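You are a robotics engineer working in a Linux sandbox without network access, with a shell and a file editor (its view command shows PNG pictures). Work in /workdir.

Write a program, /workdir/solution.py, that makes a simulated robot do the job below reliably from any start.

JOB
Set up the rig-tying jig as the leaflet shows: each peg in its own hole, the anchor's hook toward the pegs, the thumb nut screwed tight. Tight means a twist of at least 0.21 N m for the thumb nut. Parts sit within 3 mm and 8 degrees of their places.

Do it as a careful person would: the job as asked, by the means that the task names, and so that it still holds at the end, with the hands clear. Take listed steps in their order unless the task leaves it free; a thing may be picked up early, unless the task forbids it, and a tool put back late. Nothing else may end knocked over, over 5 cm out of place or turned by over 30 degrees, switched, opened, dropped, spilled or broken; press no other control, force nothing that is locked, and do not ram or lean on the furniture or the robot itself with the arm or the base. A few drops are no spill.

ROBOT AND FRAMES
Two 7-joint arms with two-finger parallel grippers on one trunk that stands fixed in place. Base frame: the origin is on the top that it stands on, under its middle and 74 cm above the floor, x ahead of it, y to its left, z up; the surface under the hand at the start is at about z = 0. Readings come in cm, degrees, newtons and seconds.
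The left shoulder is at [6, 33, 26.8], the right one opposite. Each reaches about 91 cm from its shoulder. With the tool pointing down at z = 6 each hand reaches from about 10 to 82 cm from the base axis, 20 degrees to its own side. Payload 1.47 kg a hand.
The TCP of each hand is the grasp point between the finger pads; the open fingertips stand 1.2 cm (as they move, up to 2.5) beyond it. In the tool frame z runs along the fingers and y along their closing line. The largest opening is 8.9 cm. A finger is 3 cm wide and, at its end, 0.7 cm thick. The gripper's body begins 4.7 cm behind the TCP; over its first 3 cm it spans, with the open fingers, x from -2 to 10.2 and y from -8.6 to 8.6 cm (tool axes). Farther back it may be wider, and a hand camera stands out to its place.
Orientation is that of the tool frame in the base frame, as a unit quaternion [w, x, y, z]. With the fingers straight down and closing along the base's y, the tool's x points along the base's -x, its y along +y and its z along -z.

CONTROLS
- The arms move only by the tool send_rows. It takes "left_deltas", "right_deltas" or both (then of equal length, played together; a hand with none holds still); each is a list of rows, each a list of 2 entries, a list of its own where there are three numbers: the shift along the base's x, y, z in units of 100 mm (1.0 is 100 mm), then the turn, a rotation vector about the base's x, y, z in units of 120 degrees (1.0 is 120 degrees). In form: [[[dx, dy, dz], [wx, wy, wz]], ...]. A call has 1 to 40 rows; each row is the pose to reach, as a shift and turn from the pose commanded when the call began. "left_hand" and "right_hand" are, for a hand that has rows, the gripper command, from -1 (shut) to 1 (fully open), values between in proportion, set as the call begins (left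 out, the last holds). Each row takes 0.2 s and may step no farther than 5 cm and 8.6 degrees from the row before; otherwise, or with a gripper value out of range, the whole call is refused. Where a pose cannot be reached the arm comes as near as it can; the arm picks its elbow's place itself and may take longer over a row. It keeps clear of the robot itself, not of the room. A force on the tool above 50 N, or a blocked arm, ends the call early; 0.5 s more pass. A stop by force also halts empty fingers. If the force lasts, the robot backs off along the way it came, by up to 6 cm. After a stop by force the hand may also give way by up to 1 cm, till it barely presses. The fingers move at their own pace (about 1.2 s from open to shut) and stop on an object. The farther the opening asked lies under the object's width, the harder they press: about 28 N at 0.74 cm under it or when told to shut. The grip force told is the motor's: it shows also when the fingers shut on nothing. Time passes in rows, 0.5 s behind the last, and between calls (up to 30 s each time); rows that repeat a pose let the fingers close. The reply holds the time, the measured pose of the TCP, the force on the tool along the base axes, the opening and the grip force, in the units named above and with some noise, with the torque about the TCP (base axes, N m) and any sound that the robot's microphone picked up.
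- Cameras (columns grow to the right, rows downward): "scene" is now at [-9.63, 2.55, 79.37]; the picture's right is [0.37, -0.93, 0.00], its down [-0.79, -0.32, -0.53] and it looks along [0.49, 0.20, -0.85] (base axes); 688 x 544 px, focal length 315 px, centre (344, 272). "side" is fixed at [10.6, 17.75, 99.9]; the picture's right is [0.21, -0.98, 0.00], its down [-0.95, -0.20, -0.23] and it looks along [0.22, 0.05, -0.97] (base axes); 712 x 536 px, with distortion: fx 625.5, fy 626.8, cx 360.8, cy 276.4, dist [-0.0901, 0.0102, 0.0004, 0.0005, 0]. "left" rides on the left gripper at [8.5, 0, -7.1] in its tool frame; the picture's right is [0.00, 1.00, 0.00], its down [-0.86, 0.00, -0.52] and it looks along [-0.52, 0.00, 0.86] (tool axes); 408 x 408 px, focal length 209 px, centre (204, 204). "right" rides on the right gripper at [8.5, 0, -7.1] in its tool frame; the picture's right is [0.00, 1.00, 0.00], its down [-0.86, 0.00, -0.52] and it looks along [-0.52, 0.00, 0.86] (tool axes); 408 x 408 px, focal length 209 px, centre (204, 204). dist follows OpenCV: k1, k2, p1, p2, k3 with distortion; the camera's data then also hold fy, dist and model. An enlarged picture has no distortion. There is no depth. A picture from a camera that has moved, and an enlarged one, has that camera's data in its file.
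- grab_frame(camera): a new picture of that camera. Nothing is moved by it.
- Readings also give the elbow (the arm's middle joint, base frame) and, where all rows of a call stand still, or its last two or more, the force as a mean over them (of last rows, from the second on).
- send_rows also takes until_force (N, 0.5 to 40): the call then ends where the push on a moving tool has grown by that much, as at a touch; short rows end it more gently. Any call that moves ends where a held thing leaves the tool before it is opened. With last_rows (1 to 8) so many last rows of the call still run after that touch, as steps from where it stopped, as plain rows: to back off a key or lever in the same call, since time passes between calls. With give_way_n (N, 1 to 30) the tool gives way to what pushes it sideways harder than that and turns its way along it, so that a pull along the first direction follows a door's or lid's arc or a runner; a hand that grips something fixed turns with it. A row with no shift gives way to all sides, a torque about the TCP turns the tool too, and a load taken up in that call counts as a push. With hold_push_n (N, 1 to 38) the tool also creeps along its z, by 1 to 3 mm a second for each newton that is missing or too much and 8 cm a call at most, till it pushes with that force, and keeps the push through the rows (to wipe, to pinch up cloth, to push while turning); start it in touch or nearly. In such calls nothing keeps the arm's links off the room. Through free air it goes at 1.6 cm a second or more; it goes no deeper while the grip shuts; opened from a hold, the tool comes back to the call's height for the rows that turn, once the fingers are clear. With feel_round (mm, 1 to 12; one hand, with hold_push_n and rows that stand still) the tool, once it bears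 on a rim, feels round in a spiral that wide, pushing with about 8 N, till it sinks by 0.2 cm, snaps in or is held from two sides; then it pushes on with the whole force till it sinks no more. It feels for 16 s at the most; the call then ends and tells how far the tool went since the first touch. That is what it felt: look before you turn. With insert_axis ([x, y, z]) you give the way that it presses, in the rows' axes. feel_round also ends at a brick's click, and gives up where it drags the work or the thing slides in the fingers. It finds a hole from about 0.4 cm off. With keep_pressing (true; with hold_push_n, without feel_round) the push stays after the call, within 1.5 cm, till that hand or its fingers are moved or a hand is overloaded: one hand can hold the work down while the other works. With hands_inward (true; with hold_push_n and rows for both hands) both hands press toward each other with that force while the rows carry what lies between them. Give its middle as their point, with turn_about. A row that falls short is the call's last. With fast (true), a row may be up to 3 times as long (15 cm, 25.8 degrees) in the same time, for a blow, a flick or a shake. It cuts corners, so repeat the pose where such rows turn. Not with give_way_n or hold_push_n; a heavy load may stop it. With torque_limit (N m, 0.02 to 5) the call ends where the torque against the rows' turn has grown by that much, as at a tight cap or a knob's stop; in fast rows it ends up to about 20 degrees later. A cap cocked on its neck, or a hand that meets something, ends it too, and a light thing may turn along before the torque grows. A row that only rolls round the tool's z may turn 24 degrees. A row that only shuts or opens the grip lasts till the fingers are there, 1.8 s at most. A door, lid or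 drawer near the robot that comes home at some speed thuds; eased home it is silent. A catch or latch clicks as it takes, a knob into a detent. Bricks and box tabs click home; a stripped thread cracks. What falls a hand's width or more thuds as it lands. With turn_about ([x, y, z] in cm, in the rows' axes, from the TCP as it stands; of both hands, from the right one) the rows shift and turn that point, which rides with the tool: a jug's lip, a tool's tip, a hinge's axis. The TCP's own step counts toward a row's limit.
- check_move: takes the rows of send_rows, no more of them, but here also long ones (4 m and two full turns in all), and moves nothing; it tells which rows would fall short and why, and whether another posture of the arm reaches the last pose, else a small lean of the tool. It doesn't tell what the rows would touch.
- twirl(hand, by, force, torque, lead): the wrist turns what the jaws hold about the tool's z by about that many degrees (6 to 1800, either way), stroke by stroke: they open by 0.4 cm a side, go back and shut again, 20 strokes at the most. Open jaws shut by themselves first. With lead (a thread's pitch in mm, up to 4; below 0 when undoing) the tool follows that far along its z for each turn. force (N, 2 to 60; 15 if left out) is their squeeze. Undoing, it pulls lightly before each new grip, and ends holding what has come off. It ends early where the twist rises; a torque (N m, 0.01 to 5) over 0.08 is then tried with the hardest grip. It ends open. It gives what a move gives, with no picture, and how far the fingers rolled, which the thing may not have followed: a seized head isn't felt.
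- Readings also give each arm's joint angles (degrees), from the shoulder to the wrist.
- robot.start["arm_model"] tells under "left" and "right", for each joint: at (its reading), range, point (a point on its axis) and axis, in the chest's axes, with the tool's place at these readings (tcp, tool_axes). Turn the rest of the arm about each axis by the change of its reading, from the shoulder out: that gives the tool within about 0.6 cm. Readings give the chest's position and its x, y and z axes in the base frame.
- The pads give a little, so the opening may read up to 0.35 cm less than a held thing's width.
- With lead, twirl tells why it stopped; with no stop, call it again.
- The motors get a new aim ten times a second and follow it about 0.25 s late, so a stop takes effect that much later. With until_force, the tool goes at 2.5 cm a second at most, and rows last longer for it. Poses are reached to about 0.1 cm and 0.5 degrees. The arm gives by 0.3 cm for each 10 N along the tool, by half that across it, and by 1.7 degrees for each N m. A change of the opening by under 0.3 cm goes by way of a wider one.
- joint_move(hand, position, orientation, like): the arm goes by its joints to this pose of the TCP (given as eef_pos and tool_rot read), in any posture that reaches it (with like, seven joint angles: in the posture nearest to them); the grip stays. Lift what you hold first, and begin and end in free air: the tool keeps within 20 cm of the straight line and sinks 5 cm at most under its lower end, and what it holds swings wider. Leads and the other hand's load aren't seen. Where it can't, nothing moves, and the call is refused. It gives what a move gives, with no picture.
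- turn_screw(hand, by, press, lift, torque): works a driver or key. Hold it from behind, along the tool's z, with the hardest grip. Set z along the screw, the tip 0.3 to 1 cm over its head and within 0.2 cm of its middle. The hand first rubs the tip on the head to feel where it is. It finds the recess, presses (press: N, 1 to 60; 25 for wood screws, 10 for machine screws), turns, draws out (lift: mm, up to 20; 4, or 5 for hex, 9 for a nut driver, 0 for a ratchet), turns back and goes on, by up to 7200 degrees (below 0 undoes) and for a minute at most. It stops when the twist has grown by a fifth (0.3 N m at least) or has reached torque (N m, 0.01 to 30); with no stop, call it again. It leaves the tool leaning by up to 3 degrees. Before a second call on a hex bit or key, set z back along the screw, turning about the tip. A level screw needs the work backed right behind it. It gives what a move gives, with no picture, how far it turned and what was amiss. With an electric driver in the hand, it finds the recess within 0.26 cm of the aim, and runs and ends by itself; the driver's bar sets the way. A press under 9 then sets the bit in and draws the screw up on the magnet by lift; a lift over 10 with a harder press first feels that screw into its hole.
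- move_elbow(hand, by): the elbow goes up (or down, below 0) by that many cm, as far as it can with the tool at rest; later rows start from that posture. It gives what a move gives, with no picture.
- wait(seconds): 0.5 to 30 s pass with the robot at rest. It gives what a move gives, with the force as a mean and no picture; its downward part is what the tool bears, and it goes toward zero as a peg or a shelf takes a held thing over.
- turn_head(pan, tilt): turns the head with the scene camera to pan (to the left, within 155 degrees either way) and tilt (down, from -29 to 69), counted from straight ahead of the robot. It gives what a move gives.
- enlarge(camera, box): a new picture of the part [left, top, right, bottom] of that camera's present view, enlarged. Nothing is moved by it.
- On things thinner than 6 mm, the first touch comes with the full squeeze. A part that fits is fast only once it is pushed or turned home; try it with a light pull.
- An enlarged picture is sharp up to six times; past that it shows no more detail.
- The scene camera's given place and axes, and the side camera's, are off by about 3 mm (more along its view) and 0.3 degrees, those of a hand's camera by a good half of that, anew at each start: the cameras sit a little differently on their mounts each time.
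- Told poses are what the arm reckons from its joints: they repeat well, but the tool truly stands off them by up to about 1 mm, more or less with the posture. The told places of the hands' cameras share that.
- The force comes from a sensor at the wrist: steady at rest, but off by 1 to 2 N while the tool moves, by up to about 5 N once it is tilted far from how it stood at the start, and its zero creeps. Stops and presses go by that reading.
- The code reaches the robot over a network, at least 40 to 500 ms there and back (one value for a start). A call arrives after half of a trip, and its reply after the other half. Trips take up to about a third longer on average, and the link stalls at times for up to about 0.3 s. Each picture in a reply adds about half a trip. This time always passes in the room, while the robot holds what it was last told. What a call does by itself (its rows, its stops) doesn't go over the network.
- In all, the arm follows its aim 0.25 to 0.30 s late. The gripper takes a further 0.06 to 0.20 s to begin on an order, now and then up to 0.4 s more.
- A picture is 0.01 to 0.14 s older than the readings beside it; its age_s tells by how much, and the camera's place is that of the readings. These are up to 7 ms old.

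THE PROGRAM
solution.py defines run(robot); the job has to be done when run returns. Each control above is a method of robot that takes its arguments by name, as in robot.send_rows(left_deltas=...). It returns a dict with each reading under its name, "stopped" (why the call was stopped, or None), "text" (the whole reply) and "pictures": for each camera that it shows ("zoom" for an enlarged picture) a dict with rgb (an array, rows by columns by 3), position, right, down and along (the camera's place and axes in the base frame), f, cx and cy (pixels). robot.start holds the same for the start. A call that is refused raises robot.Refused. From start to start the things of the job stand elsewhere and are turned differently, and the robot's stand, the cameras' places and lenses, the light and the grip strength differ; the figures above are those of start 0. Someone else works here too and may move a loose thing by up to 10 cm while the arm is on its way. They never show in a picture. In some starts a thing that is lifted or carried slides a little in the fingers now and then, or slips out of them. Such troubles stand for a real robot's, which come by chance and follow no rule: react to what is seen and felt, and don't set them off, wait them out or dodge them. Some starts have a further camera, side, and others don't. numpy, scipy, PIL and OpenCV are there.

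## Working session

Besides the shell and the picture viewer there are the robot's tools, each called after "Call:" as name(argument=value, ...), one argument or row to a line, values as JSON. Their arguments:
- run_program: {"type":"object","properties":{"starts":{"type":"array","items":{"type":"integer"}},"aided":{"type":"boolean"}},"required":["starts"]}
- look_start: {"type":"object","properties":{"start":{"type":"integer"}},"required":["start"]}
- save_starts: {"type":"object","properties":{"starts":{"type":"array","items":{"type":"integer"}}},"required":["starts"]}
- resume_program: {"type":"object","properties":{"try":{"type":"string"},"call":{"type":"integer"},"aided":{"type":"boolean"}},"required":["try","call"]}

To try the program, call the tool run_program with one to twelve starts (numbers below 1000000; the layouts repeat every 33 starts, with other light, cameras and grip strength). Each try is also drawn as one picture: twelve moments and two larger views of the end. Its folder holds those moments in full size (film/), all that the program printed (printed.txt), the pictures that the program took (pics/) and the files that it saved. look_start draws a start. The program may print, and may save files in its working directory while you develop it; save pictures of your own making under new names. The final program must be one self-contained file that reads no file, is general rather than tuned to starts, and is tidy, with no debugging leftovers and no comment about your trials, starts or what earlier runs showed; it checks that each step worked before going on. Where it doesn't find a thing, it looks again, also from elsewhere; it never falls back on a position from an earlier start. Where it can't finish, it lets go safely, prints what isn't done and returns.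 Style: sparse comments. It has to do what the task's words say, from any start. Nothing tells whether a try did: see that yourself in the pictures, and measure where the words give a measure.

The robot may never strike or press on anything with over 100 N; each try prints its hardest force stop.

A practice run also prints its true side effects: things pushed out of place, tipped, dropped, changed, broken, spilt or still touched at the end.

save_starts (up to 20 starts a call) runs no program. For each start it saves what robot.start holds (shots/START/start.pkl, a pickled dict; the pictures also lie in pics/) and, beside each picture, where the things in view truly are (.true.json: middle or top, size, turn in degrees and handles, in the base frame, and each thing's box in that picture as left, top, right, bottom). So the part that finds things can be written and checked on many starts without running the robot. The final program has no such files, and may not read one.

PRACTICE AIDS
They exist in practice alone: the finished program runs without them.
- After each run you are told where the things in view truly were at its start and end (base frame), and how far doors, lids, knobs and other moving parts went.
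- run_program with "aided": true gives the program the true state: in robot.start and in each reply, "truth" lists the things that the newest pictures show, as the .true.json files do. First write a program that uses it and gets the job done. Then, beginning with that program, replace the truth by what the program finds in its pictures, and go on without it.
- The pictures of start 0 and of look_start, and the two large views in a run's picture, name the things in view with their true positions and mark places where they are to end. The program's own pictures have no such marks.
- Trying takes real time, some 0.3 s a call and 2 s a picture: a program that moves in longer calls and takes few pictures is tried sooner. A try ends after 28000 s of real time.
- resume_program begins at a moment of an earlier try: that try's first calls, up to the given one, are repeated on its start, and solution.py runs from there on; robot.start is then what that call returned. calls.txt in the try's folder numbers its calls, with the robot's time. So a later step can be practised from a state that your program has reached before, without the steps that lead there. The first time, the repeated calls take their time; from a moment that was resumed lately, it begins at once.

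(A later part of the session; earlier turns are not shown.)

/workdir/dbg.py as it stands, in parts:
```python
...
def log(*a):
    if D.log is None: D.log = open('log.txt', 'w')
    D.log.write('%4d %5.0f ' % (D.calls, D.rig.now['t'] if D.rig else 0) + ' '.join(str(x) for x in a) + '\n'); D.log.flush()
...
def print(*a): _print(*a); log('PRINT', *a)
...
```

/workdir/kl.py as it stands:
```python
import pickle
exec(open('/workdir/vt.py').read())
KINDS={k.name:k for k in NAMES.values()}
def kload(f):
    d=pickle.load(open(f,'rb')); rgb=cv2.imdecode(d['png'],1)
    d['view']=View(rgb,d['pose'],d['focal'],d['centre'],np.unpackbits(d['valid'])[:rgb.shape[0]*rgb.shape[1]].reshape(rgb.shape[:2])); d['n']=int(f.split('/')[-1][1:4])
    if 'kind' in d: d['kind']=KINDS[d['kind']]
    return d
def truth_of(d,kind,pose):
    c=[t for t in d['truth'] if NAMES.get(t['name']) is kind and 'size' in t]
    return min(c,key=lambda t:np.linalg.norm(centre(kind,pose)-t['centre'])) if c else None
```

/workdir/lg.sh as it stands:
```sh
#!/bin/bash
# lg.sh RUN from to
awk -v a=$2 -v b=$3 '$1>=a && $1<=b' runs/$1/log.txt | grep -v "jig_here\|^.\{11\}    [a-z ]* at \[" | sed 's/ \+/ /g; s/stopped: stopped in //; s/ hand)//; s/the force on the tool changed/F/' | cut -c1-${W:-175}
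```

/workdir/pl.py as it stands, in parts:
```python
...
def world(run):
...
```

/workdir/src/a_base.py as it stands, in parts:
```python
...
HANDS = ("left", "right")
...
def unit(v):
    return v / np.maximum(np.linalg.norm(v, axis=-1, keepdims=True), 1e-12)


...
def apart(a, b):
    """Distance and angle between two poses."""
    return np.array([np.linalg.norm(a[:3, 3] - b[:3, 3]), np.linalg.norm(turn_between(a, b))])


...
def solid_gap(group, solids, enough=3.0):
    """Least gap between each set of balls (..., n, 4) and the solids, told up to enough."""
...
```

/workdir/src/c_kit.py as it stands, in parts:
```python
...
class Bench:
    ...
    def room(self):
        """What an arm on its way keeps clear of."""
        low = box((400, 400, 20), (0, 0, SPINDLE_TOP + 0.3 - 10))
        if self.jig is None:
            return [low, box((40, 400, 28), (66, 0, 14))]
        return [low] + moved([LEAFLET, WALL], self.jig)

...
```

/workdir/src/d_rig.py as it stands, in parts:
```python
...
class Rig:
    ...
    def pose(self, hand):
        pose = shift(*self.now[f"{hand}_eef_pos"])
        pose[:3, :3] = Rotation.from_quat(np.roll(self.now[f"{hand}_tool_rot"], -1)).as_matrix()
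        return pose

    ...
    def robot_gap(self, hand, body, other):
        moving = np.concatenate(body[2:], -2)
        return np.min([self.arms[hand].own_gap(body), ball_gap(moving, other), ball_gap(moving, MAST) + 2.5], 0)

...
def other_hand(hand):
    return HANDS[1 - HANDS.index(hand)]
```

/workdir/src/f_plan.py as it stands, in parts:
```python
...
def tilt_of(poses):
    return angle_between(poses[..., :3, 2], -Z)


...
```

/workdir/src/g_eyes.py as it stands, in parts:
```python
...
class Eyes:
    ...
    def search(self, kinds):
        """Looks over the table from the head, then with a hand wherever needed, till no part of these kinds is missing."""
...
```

```bash
cd /workdir && ls runs/ | tail -14; grep -v "jig_here\|   from\|TROUBLE in joint" runs/014_start7/log.txt | sed 's/ \+/ /g; s/stopped: stopped in //; s/ hand)//; s/the force on the tool changed/F/' | cut -c1-190 | head -120
```

```text
013_start4
013_start6
014_start10
014_start12
014_start13
014_start14
014_start15
014_start16
014_start17
014_start18
014_start2
014_start7
014_start8
014_start9
 25 51 cal left [-0.13 0.04 0.18] [ 0.02 -0.05 -0.01] jig [30.16 13.07 0. ] -90.04
 40 84 cal right [ 0.06 -0.15 0.18] [0.05 0.06 0.02] jig [30.17 12.94 0. ] -90.06
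 44 93 FILL anchor 0
 56 93 spot 14.3s #1 eye [-10.46 4.08 80.08] missing ['spool', 'anchor']
 56 93 felt pad at [ 24.62 -10.52 2.25] tilt 0 yaw 0 ERR [-0.08 -0.02 -0.05] (tilt 0 yaw -90.0) sc 16.8 e 0.79 p 0.80
 56 93 guide at [48.09 28.6 3.74] tilt 0 yaw -156 ERR [-0.01 -0.1 -0.06] (tilt 0 yaw -156.0) sc 16.8 e 0.82 p 0.73
 56 93 brake disc at [42.78 5.95 1.31] tilt 0 yaw -1 ERR [ 0.58 -0.05 -0.89] (tilt 0 yaw -90.0) sc 12.5 e 0.83 p 0.86
 56 93 blue peg at [44.45 47.02 2.23] tilt 0 yaw 0 ERR [ 0.85 0.52 -1.27] (tilt 0 yaw -98.0) sc 11.8 e 0.79 p 0.86
 56 93 thumb nut at [ 31.81 -19.38 1.98] tilt 3 yaw 3 ERR [-0.09 0.02 -0.02] (tilt 0 yaw 37.0) sc 11.1 e 0.81 p 0.79
 56 93 yellow peg at [19.33 34.31 3.43] tilt 0 yaw 0 ERR [ 0.03 -0.09 -0.07] (tilt 0 yaw 99.0) sc 10.7 e 0.84 p 0.83
 56 93 blue peg at [21.41 28.52 3.43] tilt 0 yaw -0 ERR [ 0.01 -0.08 -0.07] (tilt 0 yaw 42.0) sc 9.7 e 0.74 p 0.92
 56 93 red peg at [20.07 12.24 3.43] tilt 0 yaw 0 ERR [-0.03 -0.06 -0.07] (tilt 0 yaw 64.0) sc 9.2 e 0.78 p 0.86
 56 93 red peg at [13.95 12.17 2.23] tilt 0 yaw -0 ERR [-0.25 -0.13 -0.07] (tilt 0 yaw 92.0) sc 6.9 e 0.68 p 0.78
 60 122 spot 5.4s #2 eye [28.26 -1.93 25.39] missing []
 60 122 spool at [15.78 -9.45 1.1 ] tilt 0 yaw 0 ERR [-0.02 -0.05 -0. ] (tilt 0 yaw -166.0) sc 50.1 e 0.83 p 0.89
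 60 122 anchor at [26.91 -3.76 5.5 ] tilt 9 yaw 1 sc 4.5 e 0.53 p 0.64
 60 122 plan 1s anchor right cost 2.5 tilt 9 -> 0 w 2.0/3.6 aside 0.00 gc 0.0 gap 8.9 tcp [26.08 -3.43 7.81] z1
 64 136 refresh anchor at [25.47 -4.09 5.29] tilt 24 yaw -14 sc 3.1 e 0.47 p 0.32 #3
 65 136 spot 9.2s #4 eye [16.97 -2.62 20.45] missing ['anchor']
 65 136 PRINT Trying again: the anchor is not where it was.
 65 136 FILL anchor 1
 68 151 check anchor home False lift 0.51 at [30.84 28.74 4.66] tilt 0 yaw -0 sc -1.4 e 0.26 p 0.32 #5
 84 162 spot 13.7s #6 eye [-10.46 4.08 80.08] missing ['anchor']
 84 162 guide at [48.09 28.6 3.74] tilt 0 yaw -156 ERR [-0.01 -0.1 -0.06] (tilt 0 yaw -156.0) sc 16.9 e 0.83 p 0.73
 84 162 brake disc at [42.78 5.95 1.31] tilt 0 yaw -1 ERR [ 0.58 -0.05 -0.89] (tilt 0 yaw -90.0) sc 12.5 e 0.83 p 0.86
 84 162 blue peg at [44.45 47.02 2.23] tilt 0 yaw 0 ERR [ 0.85 0.52 -1.27] (tilt 0 yaw -98.0) sc 11.8 e 0.79 p 0.86
 84 162 thumb nut at [ 31.81 -19.38 1.98] tilt 3 yaw 3 ERR [-0.09 0.02 -0.02] (tilt 0 yaw 37.0) sc 11.0 e 0.80 p 0.79
 84 162 yellow peg at [19.33 34.31 3.43] tilt 0 yaw 0 ERR [ 0.03 -0.09 -0.07] (tilt 0 yaw 99.0) sc 10.7 e 0.84 p 0.83
 84 162 blue peg at [21.42 28.52 3.43] tilt 0 yaw -0 ERR [ 0.02 -0.08 -0.07] (tilt 0 yaw 42.0) sc 9.6 e 0.74 p 0.92
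 84 162 red peg at [20.07 12.24 3.43] tilt 0 yaw -0 ERR [-0.03 -0.06 -0.07] (tilt 0 yaw 64.0) sc 9.3 e 0.78 p 0.86
 84 162 red peg at [13.95 12.17 2.23] tilt 0 yaw -0 ERR [-0.25 -0.13 -0.07] (tilt 0 yaw 92.0) sc 6.8 e 0.67 p 0.78
 88 190 spot 5.3s #7 eye [28.32 -1.96 25.44] missing []
 88 190 anchor at [26.46 -3.12 5.39] tilt 12 yaw 90 sc 6.2 e 0.67 p 0.87
 88 190 plan 2s anchor right cost 3.2 tilt 12 -> 0 w 2.0/3.6 aside 0.00 gc 0.0 gap 9.6 tcp [26.06 -3.44 7.82] z1
 92 203 refresh anchor at [25.34 -3.16 4.28] tilt 92 yaw -91 sc 6.4 e 0.52 p 0.61 #8
 92 203 plan 1s anchor None
 92 203 plan 6s anchor stopover right cost 20.8 tilt 13 -> 15 w 4.3/5.9 aside 1.00 gc 4.9 gap 10.1 tcp [25.39 -3.98 6.19] z0
 95 214 refresh anchor at [25.39 -2.71 3.27] tilt 68 yaw 80 sc 0.8 e 0.45 p 0.41 #9
 96 214 spot 6.9s #10 eye [25.73 2.7 22.23] missing ['anchor']
 96 214 PRINT Trying again: the anchor is not where it was.
 96 214 FILL anchor 2
 100 229 check anchor home False lift 0.52 at [30.83 28.76 4.68] tilt 0 yaw -0 sc -1.1 e 0.27 p 0.32 #11
 117 240 spot 14.0s #12 eye [-10.46 4.08 80.08] missing ['anchor']
 117 240 guide at [48.09 28.6 3.74] tilt 0 yaw -156 ERR [-0.01 -0.1 -0.06] (tilt 0 yaw -156.0) sc 16.8 e 0.82 p 0.73
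 117 240 brake disc at [42.78 5.95 1.31] tilt 0 yaw -1 ERR [ 0.58 -0.05 -0.89] (tilt 0 yaw -90.0) sc 12.5 e 0.83 p 0.86
 117 240 blue peg at [44.45 47.02 2.23] tilt 0 yaw 0 ERR [ 0.85 0.52 -1.27] (tilt 0 yaw -98.0) sc 12.0 e 0.80 p 0.86
 117 240 thumb nut at [ 31.82 -19.41 1.95] tilt 0 yaw -0 ERR [-0.08 -0.01 -0.05] (tilt 0 yaw 37.0) sc 11.2 e 0.77 p 0.79
 117 240 yellow peg at [19.33 34.31 3.43] tilt 0 yaw 0 ERR [ 0.03 -0.09 -0.07] (tilt 0 yaw 99.0) sc 11.0 e 0.85 p 0.83
 117 240 blue peg at [21.41 28.52 3.43] tilt 0 yaw -0 ERR [ 0.01 -0.08 -0.07] (tilt 0 yaw 42.0) sc 9.6 e 0.73 p 0.92
 117 240 red peg at [20.08 12.24 3.43] tilt 0 yaw 0 ERR [-0.02 -0.06 -0.07] (tilt 0 yaw 64.0) sc 9.3 e 0.78 p 0.86
 117 240 red peg at [13.95 12.17 2.23] tilt 0 yaw -0 ERR [-0.25 -0.13 -0.07] (tilt 0 yaw 92.0) sc 6.9 e 0.68 p 0.78
 121 269 spot 5.1s #13 eye [28.29 -1.96 25.4 ] missing ['anchor']
 127 290 spot 8.6s #14 eye [20.45 45.75 29.2 ] missing []
 127 290 anchor at [15.73 45.95 2.14] tilt 0 yaw 170 ERR [-0.07 0.05 -0.06] (tilt 0 yaw 170.0) sc 7.9 e 0.65 p 0.68
 127 290 plan 2s anchor left cost 3.7 tilt 0 -> 0 w 2.0/3.6 aside 0.00 gc 0.0 gap 4.3 tcp [16.37 45.84 4.54] z1
 132 310 refresh anchor at [15.68 46. 2.14] tilt 0 yaw 170 ERR [-0.12 0.1 -0.06] (tilt 0 yaw 170.0) sc 11.3 e 0.75 p 0.85 #15
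 137 321 closed anchor moved [ 0.01 -0. 0. ] [ 0.9 -0.5 0.4] at [15.71 46.07 2.14] tilt 1 yaw 170 ERR [-0.09 0.07 -0.06] (tilt 0 yaw 171.0) sc 7.9 e 0.65 p 0.77 #16
 139 323 in_hand anchor moved [-0.01 0.01 0.02] [-0. -0.2 0. ] at [15.62 46.04 11.9 ] tilt 1 yaw 170 ERR [-0.08 0.04 -0. ] (tilt 0 yaw 171.0) sc 7.8 e 0.65 p 0.75 #17
 139 323 taken, opening 1.99 force 27.1
 141 328 in_hand anchor moved [ 0.01 -0.01 0.16] [ 0.1 0. -0. ] at [30.23 28.1 11.85] tilt 0 yaw -90 ERR [ 0.03 -0.1 0.05] (tilt 1 yaw -89.0) sc 6.0 e 0.61 p 0.51 #18
 144 333 in_hand anchor moved [ 0. -0. 0.14] [ 0. 0. -0.] at [30.16 28.12 5.86] tilt 0 yaw -90 ERR [-0.04 -0.08 -0.14] (tilt 1 yaw -90.0) sc 6.5 e 0.64 p 0.50 #19
 150 344 send_rows {'until_force': 6.3} row 23 (left: F pos [30.16 28.74 6.74] F [-0.1 0. 1.2] []
 150 344 inserted lift -0.05
 153 347 check anchor home True lift -0.24 at [30.17 28.14 3.88] tilt 1 yaw -90 ERR [-0.03 -0.06 -0.22] (tilt 0 yaw -90.0) sc 5.0 e 0.74 p 0.27 #20
 153 347 FILL guide 0
 153 347 plan 1s guide left cost 2.1 tilt 0 -> 0 w 1.6/3.2 aside 0.00 gc 0.0 gap 8.4 tcp [48.09 28.6 5.74] z1
 156 353 refresh guide at [48.09 28.7 3.74] tilt 0 yaw -157 ERR [-0.01 -0. -0.06] (tilt 0 yaw -156.0) sc 15.9 e 0.91 p 0.84 #21
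 161 362 closed guide moved [-0.04 -0.06 0. ] [-0.3 0.1 -0. ] at [48.01 28.63 3.73] tilt 0 yaw 23 ERR [ 0.01 -0.07 -0.07] (tilt 0 yaw -157.0) sc 10.3 e 0.83 p 0.32 #22
 163 365 in_hand guide moved [-0.01 -0.02 0. ] [ 0.1 -0. -0. ] at [48.03 28.6 11.79] tilt 0 yaw 23 ERR [ 0.03 0. -0.01] (tilt 0 yaw -157.0) sc 11.1 e 0.83 p 0.41 #23
 163 365 taken, opening 1.61 force 22.5
 189 371 PRINT Trying again: the guide can't be put there as it is held.
 239 410 send_rows {'until_force': 4} row 20 (left: F pos [55.47 5.63 13.03] F [0. 0.2 0.1] []
 240 412 FILL guide 1
 244 418 check guide home False lift 1.22 at [30.12 3.49 5.74] tilt 0 yaw -0 ERR [-22.58 0.09 3.04] (tilt 64 yaw 173.0) sc -4.8 e 0.19 p 0.17 #24
 259 425 spot 6.5s #25 eye [-10.46 4.08 80.08] missing ['guide']
 259 425 brake disc at [42.78 5.95 1.31] tilt 0 yaw -1 ERR [ 0.58 -0.05 -0.89] (tilt 0 yaw -90.0) sc 12.5 e 0.83 p 0.86
 259 425 blue peg at [44.45 47.02 2.23] tilt 0 yaw 0 ERR [ 0.85 0.52 -1.27] (tilt 0 yaw -98.0) sc 12.1 e 0.81 p 0.86
 259 425 thumb nut at [ 31.82 -19.41 1.95] tilt 0 yaw -0 ERR [-0.08 -0.01 -0.05] (tilt 0 yaw 36.0) sc 11.2 e 0.77 p 0.79
 259 425 yellow peg at [19.32 34.31 3.43] tilt 0 yaw 0 ERR [ 0.02 -0.09 -0.07] (tilt 0 yaw 99.0) sc 11.0 e 0.85 p 0.83
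 259 425 blue peg at [21.42 28.52 3.43] tilt 0 yaw -0 ERR [ 0.02 -0.08 -0.07] (tilt 0 yaw 42.0) sc 9.7 e 0.74 p 0.92
 259 425 red peg at [20.08 12.24 3.43] tilt 0 yaw -0 ERR [-0.02 -0.06 -0.07] (tilt 0 yaw 64.0) sc 9.2 e 0.78 p 0.86
 259 425 red peg at [13.95 12.17 2.23] tilt 0 yaw -0 ERR [-0.25 -0.13 -0.07] (tilt 0 yaw 92.0) sc 6.9 e 0.68 p 0.78
 263 448 spot 2.5s #26 eye [28.3 -2.02 25.39] missing ['guide']
 269 466 spot 4.5s #27 eye [20.43 45.8 29.19] missing []
 269 466 guide at [27.51 31.16 3.66] tilt 90 yaw -89 ERR [-25.19 27.76 0.96] (tilt 64 yaw 173.0) sc 5.0 e 0.54 p 0.46
 269 466 plan 1s guide left cost 21.2 tilt 41 -> 60 w 1.6/3.2 aside 0.00 gc 1.6 gap 1.3 tcp [26.13 32.04 5.32] z1
 276 480 plan 1s guide left cost 20.8 tilt 41 -> 60 w 1.6/3.2 aside 0.00 gc 1.6 gap 1.1 tcp [26.13 32.04 5.32] z1
 281 484 plan 1s guide left cost 22.0 tilt 41 -> 60 w 1.6/3.2 aside 0.00 gc 1.6 gap 1.0 tcp [26.13 32.04 5.32] z1
 286 488 plan 1s guide None
 286 488 plan 5s guide stopover left cost 20.3 tilt 29 -> 0 w 1.6/3.2 aside 0.70 gc 0.3 gap 7.1 tcp [26.53 31.98 5.19] z0
 289 501 refresh guide at [27.01 30.7 4.2 ] tilt 63 yaw 175 ERR [-25.69 27.3 1.5 ] (tilt 64 yaw 173.0) sc -0.5 e 0.35 p 0.30 #28
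 290 501 spot 5.7s #29 eye [34.8 35.62 19.43] missing ['guide']
 290 501 PRINT Trying again: the guide is not where it was.
 290 501 FILL guide 2
 295 517 check guide home False lift 0.59 at [30.19 3.45 5.15] tilt 0 yaw -90 ERR [-22.51 0.05 2.45] (tilt 64 yaw 173.0) sc -4.7 e 0.17 p 0.17 #30
 310 525 spot 5.5s #31 eye [-10.46 4.08 80.08] missing ['guide']
 310 525 brake disc at [42.78 5.95 1.31] tilt 0 yaw -1 ERR [ 0.58 -0.05 -0.89] (tilt 0 yaw -90.0) sc 12.4 e 0.83 p 0.86
 310 525 blue peg at [44.45 47.02 2.23] tilt 0 yaw 0 ERR [ 0.85 0.52 -1.27] (tilt 0 yaw -98.0) sc 12.1 e 0.81 p 0.86
 310 525 thumb nut at [ 31.81 -19.38 1.98] tilt 3 yaw 3 ERR [-0.09 0.02 -0.02] (tilt 0 yaw 36.0) sc 11.3 e 0.82 p 0.79
 310 525 yellow peg at [19.32 34.31 3.43] tilt 0 yaw -0 ERR [ 0.02 -0.09 -0.07] (tilt 0 yaw 99.0) sc 11.0 e 0.85 p 0.83
 310 525 blue peg at [21.41 28.52 3.43] tilt 0 yaw -0 ERR [ 0.01 -0.08 -0.07] (tilt 0 yaw 42.0) sc 9.7 e 0.74 p 0.92
 310 525 red peg at [20.08 12.24 3.43] tilt 0 yaw 0 ERR [-0.02 -0.06 -0.07] (tilt 0 yaw 64.0) sc 9.3 e 0.78 p 0.86
 310 525 red peg at [13.95 12.17 2.23] tilt 0 yaw -0 ERR [-0.25 -0.13 -0.07] (tilt 0 yaw 92.0) sc 7.0 e 0.69 p 0.78
 314 545 spot 1.6s #32 eye [28.3 -1.91 25.37] missing ['guide']
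 320 563 spot 3.7s #33 eye [20.4 45.76 29.25] missing ['guide']
 324 575 spot 2.9s #34 eye [18.61 7.47 28.32] missing ['guide']
 328 585 spot 2.9s #35 eye [29.89 21. 25.5 ] missing ['guide']
 332 597 spot 8.0s #36 eye [30.38 19.98 25.5 ] missing ['guide']
 336 614 spot 1.0s #37 eye [ 45.13 -15.83 25.48] missing ['guide']
 340 623 spot 3.4s #38 eye [49.28 6.96 25.52] missing ['guide']
 344 635 spot 2.8s #39 eye [27.11 23.15 25.48] missing ['guide']
 344 635 red peg at [14.13 12.31 2.23] tilt 0 yaw 0 ERR [-0.07 0.01 -0.07] (tilt 0 yaw 92.0) sc 7.5 e 0.62 p 0.75
 348 645 spot 1.2s #40 eye [54.91 13.19 25.47] missing ['guide']
 352 654 spot 3.2s #41 eye [27.31 30.19 25.52] missing ['guide']
 357 666 spot 2.3s #42 eye [ 47.05 -27. 29.23] missing ['guide']
 361 677 spot 1.5s #43 eye [55.3 36.9 25.52] missing ['guide']
 365 688 spot 2.6s #44 eye [ 11.45 -11.18 29.22] missing ['guide']
 370 701 spot 1.6s #45 eye [21.88 51.68 28.34] missing ['guide']
 370 701 PRINT Trying again: the guide was not found.
 370 701 FILL guide 3
```

```bash
cd /workdir && ./lg.sh 014_start7 163 240 | cut -c1-230 | head -40; W=250 ./lg.sh 014_start7 163 190 | head -14; sed -n '163,170p' runs/014_start7/calls.txt | cut -c1-300
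```

```text
 163 365 in_hand guide moved [-0.01 -0.02 0. ] [ 0.1 -0. -0. ] at [48.03 28.6 11.79] tilt 0 yaw 23 ERR [ 0.03 0. -0.01] (tilt 0 yaw -157.0) sc 11.1 e 0.83 p 0.41 #23
 163 365 taken, opening 1.61 force 22.5
 164 365 TROUBLE in joint_move joint_move was refused (it found no way there; nothing moved)
 164 365 from [ 137. -50. -103. 104. 128. -71. -17.] [48. 29. 14.] to [125. -26. -70. 120. 71. -20. 16.] [56. -1. 41.] gaps [8.1 9.5 9.4 9.2 9.1] open 1.61
 165 365 TROUBLE in joint_move joint_move was refused (it found no way there; nothing moved)
 165 365 from [ 137. -50. -103. 104. 128. -71. -17.] [48. 29. 14.] to [118. -34. -75. 133. 69. -18. 15.] [56. 7. 28.] gaps [8.1 9.5 9.4 9.2 9.1] open 1.61
 167 368 TROUBLE in joint_move joint_move was refused (it found no way there; nothing moved)
 167 368 from [124. -33. -86. 116. 99. -43. 4.] [61. 24. 28.] to [110. -23. -65. 129. 43. 2. 32.] [52. -3. 36.] gaps [9.3 9.2 9.1 9. 8.9] open 1.61
 168 368 TROUBLE in joint_move joint_move was refused (it found no way there; nothing moved)
 168 368 from [124. -33. -86. 116. 99. -43. 4.] [61. 24. 28.] to [110. -23. -65. 129. 43. 2. -58.] [52. -3. 36.] gaps [ 9.3 9.6 9.9 10.2 9.9] open 1.61
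 169 368 TROUBLE in joint_move joint_move was refused (it found no way there; nothing moved)
 169 368 from [124. -33. -86. 116. 99. -43. 4.] [61. 24. 28.] to [114. -30. -70. 125. 67. -17. -27.] [59. 7. 37.] gaps [9.3 9.4 9.6 9.7 9.9] open 1.61
 170 368 TROUBLE in joint_move joint_move was refused (it found no way there; nothing moved)
 170 368 from [124. -33. -86. 116. 99. -43. 4.] [61. 24. 28.] to [110. -16. -61. 133. 28. 18. -76.] [41. -9. 28.] gaps [ 9.3 9.7 10.1 9.9 9.5] open 1.61
 171 368 TROUBLE in joint_move joint_move was refused (it found no way there; nothing moved)
 171 368 from [124. -33. -86. 116. 99. -43. 4.] [61. 24. 28.] to [136. 7. -95. 127. 75. 11. 8.] [52. -3. 27.] gaps [9.3 9.3 9.2 9.2 9.2] open 1.61
 172 368 TROUBLE in joint_move joint_move was refused (it found no way there; nothing moved)
 172 368 from [124. -33. -86. 116. 99. -43. 4.] [61. 24. 28.] to [136. 14. -99. 132. 68. 29. 11.] [47. -2. 22.] gaps [9.3 9.2 9.2 9.2 9.1] open 1.61
 174 371 TROUBLE in joint_move joint_move was refused (it found no way there; nothing moved)
 174 371 from [134. -23. -88. 126. 86. -23. 6.] [56. 6. 25.] to [ 148. 46. -104. 139. 50. 66. 12.] [30. 3. 14.] gaps [9.2 9.2 9.2 9.1 5.7] open 1.61
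 175 371 TROUBLE in joint_move joint_move was refused (it found no way there; nothing moved)
 175 371 from [134. -23. -88. 126. 86. -23. 6.] [56. 6. 25.] to [130. -27. -80. 134. 25. 16. 42.] [ 40. -10. 26.] gaps [9.2 9.1 9. 8.9 8.9] open 1.61
 176 371 TROUBLE in joint_move joint_move was refused (it found no way there; nothing moved)
 176 371 from [134. -23. -88. 126. 86. -23. 6.] [56. 6. 25.] to [122. -24. -75. 137. -13. 41. 67.] [34. -1. 17.] gaps [9.2 9. 8.9 8.9 8.9] open 1.61
 177 371 TROUBLE in joint_move joint_move was refused (it found no way there; nothing moved)
 177 371 from [134. -23. -88. 126. 86. -23. 6.] [56. 6. 25.] to [125. -28. -77. 140. -14. 45. 68.] [30. -0. 15.] gaps [9.2 9. 8.9 8.9 8.9] open 1.61
 178 371 TROUBLE in joint_move joint_move was refused (it found no way there; nothing moved)
 178 371 from [134. -23. -88. 126. 86. -23. 6.] [56. 6. 25.] to [132. -31. -81. 133. 21. 18. -45.] [ 38. -11. 26.] gaps [ 9.2 9.5 9.7 10. 10. ] open 1.61
 179 371 TROUBLE in joint_move joint_move was refused (it found no way there; nothing moved)
 179 371 from [134. -23. -88. 126. 86. -23. 6.] [56. 6. 25.] to [130. -32. -77. 136. 9. 28. -50.] [ 32. -10. 23.] gaps [ 9.2 9.5 9.8 10.1 10. ] open 1.61
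 180 371 TROUBLE in joint_move joint_move was refused (it found no way there; nothing moved)
 180 371 from [134. -23. -88. 126. 86. -23. 6.] [56. 6. 25.] to [130. -28. -81. 132. 21. 21. -47.] [40. -9. 26.] gaps [ 9.2 9.5 9.7 10. 10.1] open 1.61
 181 371 TROUBLE in joint_move joint_move was refused (it found no way there; nothing moved)
 181 371 from [134. -23. -88. 126. 86. -23. 6.] [56. 6. 25.] to [136. -42. -82. 132. 13. 27. -39.] [ 33. -12. 26.] gaps [9.2 9.4 9.7 9.9 9.7] open 1.61
 182 371 TROUBLE in joint_move joint_move was refused (it found no way there; nothing moved)
 182 371 from [134. -23. -88. 126. 86. -23. 6.] [56. 6. 25.] to [136. -45. -79. 133. -12. 44. -60.] [27. -8. 22.] gaps [9.2 9.5 9.9 9.8 9.6] open 1.61
 183 371 TROUBLE in joint_move joint_move was refused (it found no way there; nothing moved)
 183 371 from [134. -23. -88. 126. 86. -23. 6.] [56. 6. 25.] to [136. -36. -86. 132. 17. 24. -37.] [ 37. -11. 24.] gaps [9.2 9.4 9.6 9.8 9.9] open 1.61
 184 371 TROUBLE in joint_move joint_move was refused (it found no way there; nothing moved)
 184 371 from [134. -23. -88. 126. 86. -23. 6.] [56. 6. 25.] to [136. -42. -82. 132. 13. 27. 51.] [ 33. -12. 26.] gaps [9.2 9.1 9. 8.9 8.9] open 1.61
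 163 365 in_hand guide moved [-0.01 -0.02 0. ] [ 0.1 -0. -0. ] at [48.03 28.6 11.79] tilt 0 yaw 23 ERR [ 0.03 0. -0.01] (tilt 0 yaw -157.0) sc 11.1 e 0.83 p 0.41 #23
 163 365 taken, opening 1.61 force 22.5
 164 365 TROUBLE in joint_move joint_move was refused (it found no way there; nothing moved)
 164 365 from [ 137. -50. -103. 104. 128. -71. -17.] [48. 29. 14.] to [125. -26. -70. 120. 71. -20. 16.] [56. -1. 41.] gaps [8.1 9.5 9.4 9.2 9.1] open 1.61
 165 365 TROUBLE in joint_move joint_move was refused (it found no way there; nothing moved)
 165 365 from [ 137. -50. -103. 104. 128. -71. -17.] [48. 29. 14.] to [118. -34. -75. 133. 69. -18. 15.] [56. 7. 28.] gaps [8.1 9.5 9.4 9.2 9.1] open 1.61
 167 368 TROUBLE in joint_move joint_move was refused (it found no way there; nothing moved)
 167 368 from [124. -33. -86. 116. 99. -43. 4.] [61. 24. 28.] to [110. -23. -65. 129. 43. 2. 32.] [52. -3. 36.] gaps [9.3 9.2 9.1 9. 8.9] open 1.61
 168 368 TROUBLE in joint_move joint_move was refused (it found no way there; nothing moved)
 168 368 from [124. -33. -86. 116. 99. -43. 4.] [61. 24. 28.] to [110. -23. -65. 129. 43. 2. -58.] [52. -3. 36.] gaps [ 9.3 9.6 9.9 10.2 9.9] open 1.61
 169 368 TROUBLE in joint_move joint_move was refused (it found no way there; nothing moved)
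 169 368 from [124. -33. -86. 116. 99. -43. 4.] [61. 24. 28.] to [114. -30. -70. 125. 67. -17. -27.] [59. 7. 37.] gaps [9.3 9.4 9.6 9.7 9.9] open 1.61
 170 368 TROUBLE in joint_move joint_move was refused (it found no way there; nothing moved)
 170 368 from [124. -33. -86. 116. 99. -43. 4.] [61. 24. 28.] to [110. -16. -61. 133. 28. 18. -76.] [41. -9. 28.] gaps [ 9.3 9.7 10.1 9.9 9.5] open 1.61
163 365.2 s enlarge
164 367.9 s joint_move
165 371.4 s joint_move
166 405.6 s send_rows
167 410.3 s send_rows
168 411.8 s send_rows
169 414.2 s joint_move
170 416.3 s joint_move
```

```bash
cd /workdir && grep -h "TROUBLE in" runs/01[34]_*/log.txt | cut -c12- | sort | uniq -c | sort -rn | cut -c1-250 | head; for r in 2 14 18 12 8 9 16 15 17; do echo == $r; grep -h "   from" runs/014_start$r/log.txt | sed 's/ \+/ /g; s/\. / /g; s/\.\]/]/g' | awk '{k=$4$5$6$7$8$9; if (!(k in s) || s[k]<2) print; s[k]++}' | cut -c1-170 | head -12; done
```

```text
    212 TROUBLE in joint_move joint_move was refused (it found no way there; nothing moved)
      2 TROUBLE in send_rows a part slipped out of the fingers
== 2
 96 196 from [-28 -37 -16 160 141 -10 -3] [27 60 19] to [-14 -7 -5 140 97 34 -74] [57 42 23] gaps [ 8.5 9.7 10.1 9.9 9.5] open 1.6
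 97 196 from [-28 -37 -16 160 141 -10 -3] [27 60 19] to [-14 -13 -7 145 104 26 -58] [53 47 24] gaps [ 8.5 9.7 10 10.2 9.9] open 1.6
 147 279 from [ 25 -39 -57 154 141 -58 -2] [17 49 13] to [ 44 -18 -43 142 72 -6 20] [57 41 27] gaps [7.2 9.3 9.2 9.1 9.1] open 4.48
 149 282 from [ 32 -27 -45 146 95 -22 14] [45 56 23] to [ 46 -17 -39 138 50 11 29] [59 28 29] gaps [9.1 9.1 9 9 8.9] open 4.48
 150 282 from [ 32 -27 -45 146 95 -22 14] [45 56 23] to [ 53 -14 -34 138 47 17 32] [55 15 27] gaps [9.1 9.1 9 9 8.9] open 4.48
 289 523 from [-39 -28 22 145 -61 -10 140] [56 38 37] to [ -65 -45 68 146 -132 -64 150] [27 21 14] gaps [10.1 10 9.9 8.6 5.2] open 1.37
 290 523 from [-39 -28 22 145 -61 -10 140] [56 38 37] to [ -56 -40 55 146 -107 -43 143] [42 17 21] gaps [10.1 10 10 9.6 8.5] open 1.37
== 14
 199 407 from [ -2 1 -19 131 0 48 12] [47 49 14] to [-31 -18 25 137 -69 -6 18] [59 30 35] gaps [9.1 9.1 9.1 9.1 9.1] open 1.36
 200 407 from [ -2 1 -19 131 0 48 12] [47 49 14] to [-39 -21 36 134 -82 -16 24] [58 20 37] gaps [9.1 9.1 9 9 9 ] open 1.36
 202 411 from [-18 -14 13 132 -51 16 15] [61 37 35] to [-39 -26 41 138 -95 -22 19] [52 16 31] gaps [9.1 9.1 9.1 9.1 9.1] open 1.36
 203 411 from [-18 -14 13 132 -51 16 15] [61 37 35] to [-42 -30 41 139 -92 -25 7] [52 16 34] gaps [9.1 9.1 9.1 9.2 9.2] open 1.36
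 217 419 from [-33 -27 24 137 -73 -6 1] [58 31 41] to [ -71 -58 69 147 -125 -74 -24] [27 21 14] gaps [9.3 9.4 9.6 6.8 5.2] open 1.36
 218 419 from [-33 -27 24 137 -73 -6 1] [58 31 41] to [ -55 -44 46 137 -106 -49 -13] [45 15 32] gaps [9.3 9.4 9.4 9.5 9.5] open 1.36
== 18
== 12
== 8
 74 144 from [ 95 -45 -79 144 -8 34 -92] [44 12 18] to [ 128 35 -114 131 -106 -26 -24] [48 7 26] gaps [ 9.2 9.5 9.9 10.2 9.8] open 3.26
== 9
 145 293 from [ 18 20 -13 115 -132 -48 -109] [ 45 -13 14] to [ 45 27 -1 135 -57 -48 18] [30 17 14] gaps [ 9 9.5 10.2 9.6 9.1] open 2.0
== 16
== 15
== 17
```

```bash
cd /workdir && cat pl.py t_lim.py 2>/dev/null | head -70; ls t_lim*; cat t_gap.py | head -30
```

```text
import sys,os
exec(open('/workdir/kl.py').read())
PEGPLAN={HOLES[0]:'red',HOLES[3]:'yellow',HOLES[5]:'red',HOLES[7]:'blue',HOLES[10]:'blue'}
class R: start=pickle.load(open('/workdir/shots/2/start.pkl','rb'))
def world(run):
    bench=Bench(); bench.seats=seats(PEGPLAN); rig=Rig(R,bench); eyes=Eyes(rig,bench)
    for h in HANDS: rig.now[h+'_joint angles']=PARKED
    cache=f'/workdir/runs/{run}/world.pkl'
    if not os.path.exists(cache):
        for f in sorted(glob.glob(f'/workdir/runs/{run}/k*'))[:5]:
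            if 'spot' not in f: break
            d=kload(f); bench.jig=d['jig']; eyes.spot(d['view'],d['cover'])
        pickle.dump((bench.jig,[(p.kind.name,p.pose) for p in bench.loose]),open(cache,'wb'))
    bench.jig,L=pickle.load(open(cache,'rb')); bench.loose=[SimpleNamespace(kind=KINDS[k],pose=p,score=9,edges=.8,paint=.8) for k,p in L]
    return bench,rig,eyes,Planner(rig,bench)
def nearest_part(bench,x,y): return min(bench.loose,key=lambda p:np.hypot(*(where(p)[:2]-[x,y])))
exec(open('/workdir/pl.py').read())
import collections,re
bench,rig,eyes,pl=world('012_start9')
O=[o for f in sorted(glob.glob('runs/013_*/lim.pkl')) for o in pickle.load(open(f,'rb'))]
def pairs(hand,q,other):
    arm=rig.arms[hand]; body=arm.body(q); ob=rig.arms[other_hand(hand)].body(other); g={}
    for i in range(8):
        for j in range(i-2): g[f'{i}-{j}']=ball_gap(body[i],body[j])
        if i>=2:
            g[f'{i}-M']=ball_gap(body[i],MAST); g[f'{i}-O']=ball_gap(body[i],np.vstack(ob))
    return g
def least(hand,q,other,n=2):
    g=pairs(hand,q,other); return ' '.join('%s:%.1f'%(k,g[k]) for k in sorted(g,key=g.get)[:n])
J=[o for o in O if 'res' in o]
if __name__=='__main__':
    print(rig.arms['left'].range.T); print(collections.Counter(o['res'] for o in J))
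    print('posture mismatch',sum(np.abs(o['q1']-o['q']).max()>15 for o in J if o['res']=='ok'))
    for o in J:
        o['gap']=float(rig.robot_gap(o['hand'],rig.arms[o['hand']].body(o['q']),np.vstack(rig.arms[other_hand(o['hand'])].body(o['other']))))
    for lo,hi in zip([-9,-1,0,1,2,3,4,5,6,8,12],[-1,0,1,2,3,4,5,6,8,12,99]):
        S=[o for o in J if lo<=o['gap']<hi]; print(lo,hi,len(S),'refused',sum(o['res']!='ok' for o in S))
    n=0
    for o in J:
        if o['res']!='ok' and o['gap']>2.5 and np.abs(o['q']-o['q0']).max()<25 and n<28:
            n+=1; print(o['hand'][0],o['q'].round(),'d %.0f'%np.abs(o['q']-o['q0']).max(),rig.arms[o['hand']].pose(o['q'])[:3,3].round(),least(o['hand'],o['q'],o['other'],3),o['res'][4:24])
t_lim.py
t_lim2.py
t_lim3.py
exec(open('/workdir/pl.py').read())
bench,rig,eyes,pl=world('012_start17'); part=nearest_part(bench,24.1,23); kind=part.kind
print(carry(inverse(bench.jig),carry(part.pose,[[0,0,0],[0,0,3.7],[0,0,4.46]])))
poses=frame(part.pose[:3, 3], part.pose[:3, 2], [0.01, 0, 1])@kind.twins
R=[]
for g in grips(kind):
    tools=poses@inverse(g.pose); tools=tools[(np.abs(tools[:,2,1])<.5)&(tilt_of(tools)<66)]
    if not len(tools): continue
    shut=hand_points(g.width); group=carry_balls(tools,np.vstack([shut[:31],shut[38:69],hand_points(g.opening)]))
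    S=bench.supports(); floor=solid_gap(group,S[:2],.5); side=solid_gap(group,S[2:],.5)
    for t,f,s in zip(tools,floor,side):
        if f>.06: R.append((s,f,tilt_of(t),t[2,1],heading(t[:3,2]),g.width,g.opening,g.aside,g.cost))
for r in sorted(R)[::-1][:10]: print(np.array(r))
```

```bash
cd /workdir && cat > t_ref.py <<'EOF'
exec(open('/workdir/pl.py').read())
import re
bench,rig,eyes,pl=world('012_start9')
def nums(s): return np.array([float(x) for x in s.split()])
rows=[]
for f in sorted(glob.glob('runs/014_*/log.txt')):
    prev=None
    for l in open(f):
        m=re.search(r'from \[(.*?)\] \[(.*?)\] to \[(.*?)\] \[(.*?)\] gaps \[(.*?)\] open (.*)',l)
        if not m: continue
        a,pa,b,pb,g=[nums(m.group(i)) for i in range(1,6)]; n=int(l.split()[0])
        hand=min(HANDS,key=lambda h:np.linalg.norm(rig.arms[h].pose(a)[:3,3]-pa))
        if prev and n-prev[0]==2 and np.abs(prev[1]-a).max()>2: rows.append((f[5:17],hand,prev[1],a,'ok',float(m.group(6))))
        rows.append((f[5:17],hand,a,b,'NO',float(m.group(6)))); prev=(n,a)
def feats(hand,a,b):
    arm=rig.arms[hand]; Q=np.linspace(a,b,21); P=arm.pose(Q); pts=P[:,:3,3]
    body=arm.body(Q); gap=rig.robot_gap(hand,body,rig.parked[other_hand(hand)])
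    d=unit(pts[-1]-pts[0]); off=np.linalg.norm(np.cross(pts-pts[0],d),axis=1).max()
    return dict(gap=gap.min(),off=off,sink=min(pts[0,2],pts[-1,2])-pts[:,2].min(),rise=pts[:,2].max()-max(pts[0,2],pts[-1,2]),tilt0=tilt_of(P[0]),tiltmax=tilt_of(P).max(),tilt1=tilt_of(P[-1]),rot=apart(P[0],P[-1])[1],dq=np.abs(a-b).max(),room=solid_gap(np.concatenate(body[2:],-2),bench.room()[1:],20).min(),xmax=pts[:,0].max())
if __name__=='__main__':
    seen=set()
    for r in rows:
        F=feats(*r[1:4]); key=(r[0],r[4],tuple(r[2]))
        if F['gap']<4 or (key in seen and np.random.rand()>.15): continue
        seen.add(key); print(r[0][4:],r[1][0],r[4],r[5],' '.join('%s %.0f'%kv for kv in F.items()),'j6 %.0f %.0f'%(r[2][5],r[3][5]))
EOF
python t_ref.py
```

```text
start10/ r NO 2.0 gap 9 off 4 sink 0 rise 0 tilt0 35 tiltmax 50 tilt1 44 rot 68 dq 65 room 9 xmax 55 j6 42 -23
start10/ r ok 2.0 gap 9 off 2 sink 0 rise 0 tilt0 35 tiltmax 51 tilt1 51 rot 32 dq 37 room 9 xmax 55 j6 42 5
start10/ r NO 2.0 gap 9 off 1 sink 0 rise 0 tilt0 51 tiltmax 51 tilt1 44 rot 40 dq 30 room 11 xmax 49 j6 5 -23
start13/ l ok 3.01 gap 6 off 3 sink 0 rise 0 tilt0 52 tiltmax 52 tilt1 19 rot 77 dq 29 room 18 xmax 43 j6 -24 -44
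start13/ l ok 3.01 gap 6 off 0 sink 0 rise 0 tilt0 19 tiltmax 23 tilt1 23 rot 13 dq 10 room 20 xmax 27 j6 -44 -46
start13/ l ok 3.01 gap 6 off 4 sink 1 rise 0 tilt0 23 tiltmax 33 tilt1 25 rot 35 dq 110 room 20 xmax 27 j6 -46 -62
start13/ l ok 3.01 gap 6 off 0 sink 0 rise 0 tilt0 25 tiltmax 25 tilt1 20 rot 11 dq 22 room 20 xmax 25 j6 -62 -58
start13/ l ok 3.01 gap 6 off 0 sink 0 rise 0 tilt0 29 tiltmax 29 tilt1 19 rot 30 dq 19 room 15 xmax 44 j6 -44 -51
start13/ l ok 3.01 gap 9 off 4 sink 0 rise 1 tilt0 34 tiltmax 34 tilt1 15 rot 35 dq 60 room 20 xmax 37 j6 73 78
start13/ l ok 3.01 gap 7 off 0 sink 0 rise 0 tilt0 15 tiltmax 15 tilt1 15 rot 20 dq 20 room 20 xmax 24 j6 78 85
start13/ l ok 3.01 gap 4 off 0 sink 0 rise 0 tilt0 15 tiltmax 15 tilt1 15 rot 12 dq 20 room 20 xmax 22 j6 85 86
start13/ l ok 3.01 gap 4 off 0 sink 0 rise 0 tilt0 15 tiltmax 17 tilt1 17 rot 7 dq 8 room 20 xmax 24 j6 86 87
start13/ l ok 3.01 gap 4 off 3 sink 0 rise 0 tilt0 78 tiltmax 78 tilt1 28 rot 60 dq 51 room 20 xmax 23 j6 -57 -49
start13/ l ok 3.01 gap 4 off 0 sink 0 rise 0 tilt0 28 tiltmax 28 tilt1 17 rot 24 dq 17 room 20 xmax 21 j6 -49 -48
start13/ l ok 3.01 gap 4 off 3 sink 0 rise 2 tilt0 17 tiltmax 37 tilt1 36 rot 31 dq 96 room 20 xmax 27 j6 -48 -58
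start13/ l ok 3.01 gap 8 off 2 sink 1 rise 0 tilt0 36 tiltmax 36 tilt1 12 rot 26 dq 36 room 20 xmax 27 j6 -58 -57
start13/ l ok 3.01 gap 5 off 0 sink 0 rise 0 tilt0 12 tiltmax 12 tilt1 7 rot 12 dq 13 room 20 xmax 25 j6 -57 -54
start13/ l ok 3.01 gap 5 off 1 sink 0 rise 0 tilt0 7 tiltmax 27 tilt1 27 rot 161 dq 154 room 20 xmax 31 j6 -54 -49
start13/ l ok 3.01 gap 5 off 0 sink 0 rise 0 tilt0 27 tiltmax 27 tilt1 20 rot 12 dq 10 room 20 xmax 31 j6 -49 -52
start13/ l ok 3.01 gap 9 off 3 sink 0 rise 0 tilt0 51 tiltmax 51 tilt1 25 rot 47 dq 52 room 20 xmax 47 j6 -1 -31
start13/ l ok 3.01 gap 8 off 1 sink 0 rise 0 tilt0 25 tiltmax 25 tilt1 15 rot 23 dq 22 room 19 xmax 40 j6 -31 -42
start13/ l ok 3.01 gap 5 off 0 sink 0 rise 0 tilt0 48 tiltmax 48 tilt1 41 rot 8 dq 12 room 20 xmax 23 j6 -50 -51
start13/ l ok 3.04 gap 9 off 2 sink 0 rise 0 tilt0 52 tiltmax 52 tilt1 33 rot 60 dq 26 room 18 xmax 43 j6 -24 -37
start13/ l ok 3.04 gap 7 off 0 sink 0 rise 0 tilt0 33 tiltmax 33 tilt1 27 rot 12 dq 8 room 20 xmax 29 j6 -37 -44
start13/ l ok 3.04 gap 7 off 2 sink 0 rise 0 tilt0 27 tiltmax 49 tilt1 49 rot 38 dq 73 room 20 xmax 27 j6 -44 -61
start13/ l ok 3.04 gap 9 off 0 sink 0 rise 0 tilt0 49 tiltmax 49 tilt1 39 rot 13 dq 18 room 20 xmax 28 j6 -61 -54
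start13/ l ok 3.04 gap 5 off 3 sink 1 rise 0 tilt0 39 tiltmax 39 tilt1 9 rot 38 dq 52 room 20 xmax 28 j6 -54 -55
start14/ l NO 1.36 gap 9 off 9 sink 0 rise 0 tilt0 0 tiltmax 61 tilt1 61 rot 101 dq 69 room 7 xmax 60 j6 48 -6
start14/ l ok 1.36 gap 9 off 4 sink 0 rise 0 tilt0 0 tiltmax 53 tilt1 53 rot 77 dq 51 room 7 xmax 61 j6 48 16
start14/ l NO 1.36 gap 9 off 5 sink 0 rise 3 tilt0 53 tiltmax 64 tilt1 57 rot 64 dq 44 room 7 xmax 61 j6 16 -22
start14/ l NO 1.36 gap 9 off 7 sink 0 rise 6 tilt0 53 tiltmax 68 tilt1 60 rot 133 dq 58 room 7 xmax 61 j6 16 -22
start14/ l ok 1.36 gap 9 off 2 sink 0 rise 0 tilt0 53 tiltmax 69 tilt1 69 rot 44 dq 22 room 7 xmax 61 j6 16 -6
start14/ l NO 1.36 gap 5 off 10 sink 0 rise 0 tilt0 69 tiltmax 70 tilt1 1 rot 111 dq 68 room 10 xmax 58 j6 -6 -74
start14/ l NO 1.36 gap 9 off 2 sink 0 rise 0 tilt0 69 tiltmax 69 tilt1 56 rot 34 dq 57 room 10 xmax 58 j6 -6 -32
start2/l l NO 1.6 gap 9 off 7 sink 0 rise 1 tilt0 48 tiltmax 60 tilt1 59 rot 141 dq 71 room 11 xmax 56 j6 -10 34
start2/l l NO 1.6 gap 9 off 9 sink 0 rise 1 tilt0 48 tiltmax 63 tilt1 63 rot 148 dq 71 room 6 xmax 59 j6 -10 36
start2/l l NO 4.48 gap 7 off 12 sink 0 rise 0 tilt0 1 tiltmax 53 tilt1 53 rot 95 dq 69 room 10 xmax 57 j6 -58 -6
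start2/l l ok 4.48 gap 7 off 6 sink 0 rise 0 tilt0 1 tiltmax 48 tilt1 48 rot 63 dq 46 room 20 xmax 45 j6 -58 -22
start2/l l NO 4.48 gap 9 off 5 sink 0 rise 0 tilt0 48 tiltmax 56 tilt1 52 rot 62 dq 45 room 7 xmax 59 j6 -22 11
start2/l l NO 4.48 gap 9 off 11 sink 0 rise 6 tilt0 48 tiltmax 56 tilt1 36 rot 90 dq 57 room 5 xmax 60 j6 -22 28
start2/l l NO 4.48 gap 9 off 11 sink 0 rise 4 tilt0 48 tiltmax 54 tilt1 29 rot 50 dq 83 room 4 xmax 59 j6 -22 24
start2/l l NO 4.48 gap 9 off 2 sink 0 rise 0 tilt0 48 tiltmax 56 tilt1 56 rot 31 dq 29 room 8 xmax 59 j6 -22 0
start2/l l NO 1.37 gap 5 off 12 sink 0 rise 0 tilt0 65 tiltmax 66 tilt1 1 rot 103 dq 71 room 11 xmax 56 j6 -10 -64
start2/l l NO 1.37 gap 9 off 6 sink 0 rise 1 tilt0 65 tiltmax 67 tilt1 41 rot 108 dq 43 room 11 xmax 56 j6 -10 -51
start2/l l NO 1.37 gap 10 off 2 sink 0 rise 0 tilt0 65 tiltmax 65 tilt1 44 rot 61 dq 45 room 11 xmax 56 j6 -10 -28
start7/l l NO 1.61 gap 8 off 10 sink 0 rise 0 tilt0 0 tiltmax 70 tilt1 70 rot 85 dq 57 room 3 xmax 62 j6 -71 -20
start7/l l ok 1.61 gap 8 off 2 sink 0 rise 0 tilt0 0 tiltmax 46 tilt1 46 rot 47 dq 29 room 3 xmax 61 j6 -71 -43
start7/l l NO 1.61 gap 9 off 7 sink 0 rise 1 tilt0 46 tiltmax 67 tilt1 62 rot 63 dq 56 room 3 xmax 63 j6 -43 2
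start7/l l NO 1.61 gap 9 off 5 sink 0 rise 3 tilt0 46 tiltmax 57 tilt1 50 rot 65 dq 54 room 3 xmax 62 j6 -43 11
start7/l l ok 1.61 gap 9 off 1 sink 0 rise 0 tilt0 46 tiltmax 52 tilt1 52 rot 34 dq 20 room 3 xmax 61 j6 -43 -23
start7/l l NO 1.61 gap 6 off 11 sink 0 rise 0 tilt0 52 tiltmax 53 tilt1 0 rot 85 dq 89 room 7 xmax 56 j6 -23 66
start7/l l NO 1.61 gap 9 off 6 sink 0 rise 3 tilt0 52 tiltmax 58 tilt1 47 rot 126 dq 65 room 7 xmax 56 j6 -23 21
start7/l l NO 1.61 gap 9 off 6 sink 0 rise 2 tilt0 52 tiltmax 58 tilt1 50 rot 119 dq 69 room 7 xmax 56 j6 -23 24
start7/l l NO 1.61 gap 9 off 2 sink 0 rise 1 tilt0 52 tiltmax 59 tilt1 58 rot 38 dq 43 room 7 xmax 56 j6 -23 6
start7/l l NO 1.61 gap 9 off 7 sink 0 rise 0 tilt0 52 tiltmax 93 tilt1 93 rot 97 dq 75 room 7 xmax 61 j6 -23 -38
start7/l l NO 1.61 gap 9 off 5 sink 0 rise 1 tilt0 52 tiltmax 64 tilt1 58 rot 51 dq 41 room 7 xmax 56 j6 -23 18
start7/l l NO 1.61 gap 9 off 9 sink 0 rise 2 tilt0 52 tiltmax 67 tilt1 58 rot 100 dq 44 room 7 xmax 56 j6 -23 15
start7/l l NO 1.61 gap 9 off 9 sink 0 rise 4 tilt0 52 tiltmax 64 tilt1 47 rot 67 dq 56 room 7 xmax 57 j6 -23 33
start7/l l NO 1.61 gap 9 off 7 sink 0 rise 2 tilt0 52 tiltmax 65 tilt1 56 rot 87 dq 39 room 7 xmax 57 j6 -23 16
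start7/l l NO 1.61 gap 9 off 13 sink 0 rise 11 tilt0 52 tiltmax 62 tilt1 24 rot 157 dq 74 room 7 xmax 57 j6 -23 40
start7/l l NO 1.61 gap 9 off 6 sink 0 rise 2 tilt0 52 tiltmax 63 tilt1 54 rot 97 dq 39 room 7 xmax 57 j6 -23 15
start7/l l ok 2.97 gap 6 off 1 sink 0 rise 0 tilt0 71 tiltmax 73 tilt1 68 rot 19 dq 35 room 20 xmax 45 j6 24 6
start7/l l ok 2.97 gap 5 off 0 sink 0 rise 0 tilt0 68 tiltmax 68 tilt1 64 rot 9 dq 13 room 20 xmax 40 j6 6 -4
start7/l l ok 2.97 gap 4 off 0 sink 0 rise 0 tilt0 34 tiltmax 47 tilt1 47 rot 16 dq 10 room 20 xmax 31 j6 -44 -41
start7/l l ok 3.01 gap 9 off 0 sink 0 rise 0 tilt0 50 tiltmax 50 tilt1 42 rot 30 dq 20 room 20 xmax 40 j6 -29 -31
start7/l l ok 3.01 gap 10 off 0 sink 0 rise 0 tilt0 42 tiltmax 46 tilt1 46 rot 30 dq 21 room 20 xmax 40 j6 -31 -44
start8/l l NO 3.26 gap 9 off 11 sink 3 rise 0 tilt0 41 tiltmax 51 tilt1 50 rot 89 dq 98 room 3 xmax 56 j6 34 -26
start9/l r NO 2.0 gap 9 off 2 sink 0 rise 1 tilt0 30 tiltmax 59 tilt1 59 rot 173 dq 127 room 9 xmax 45 j6 -48 -48
```

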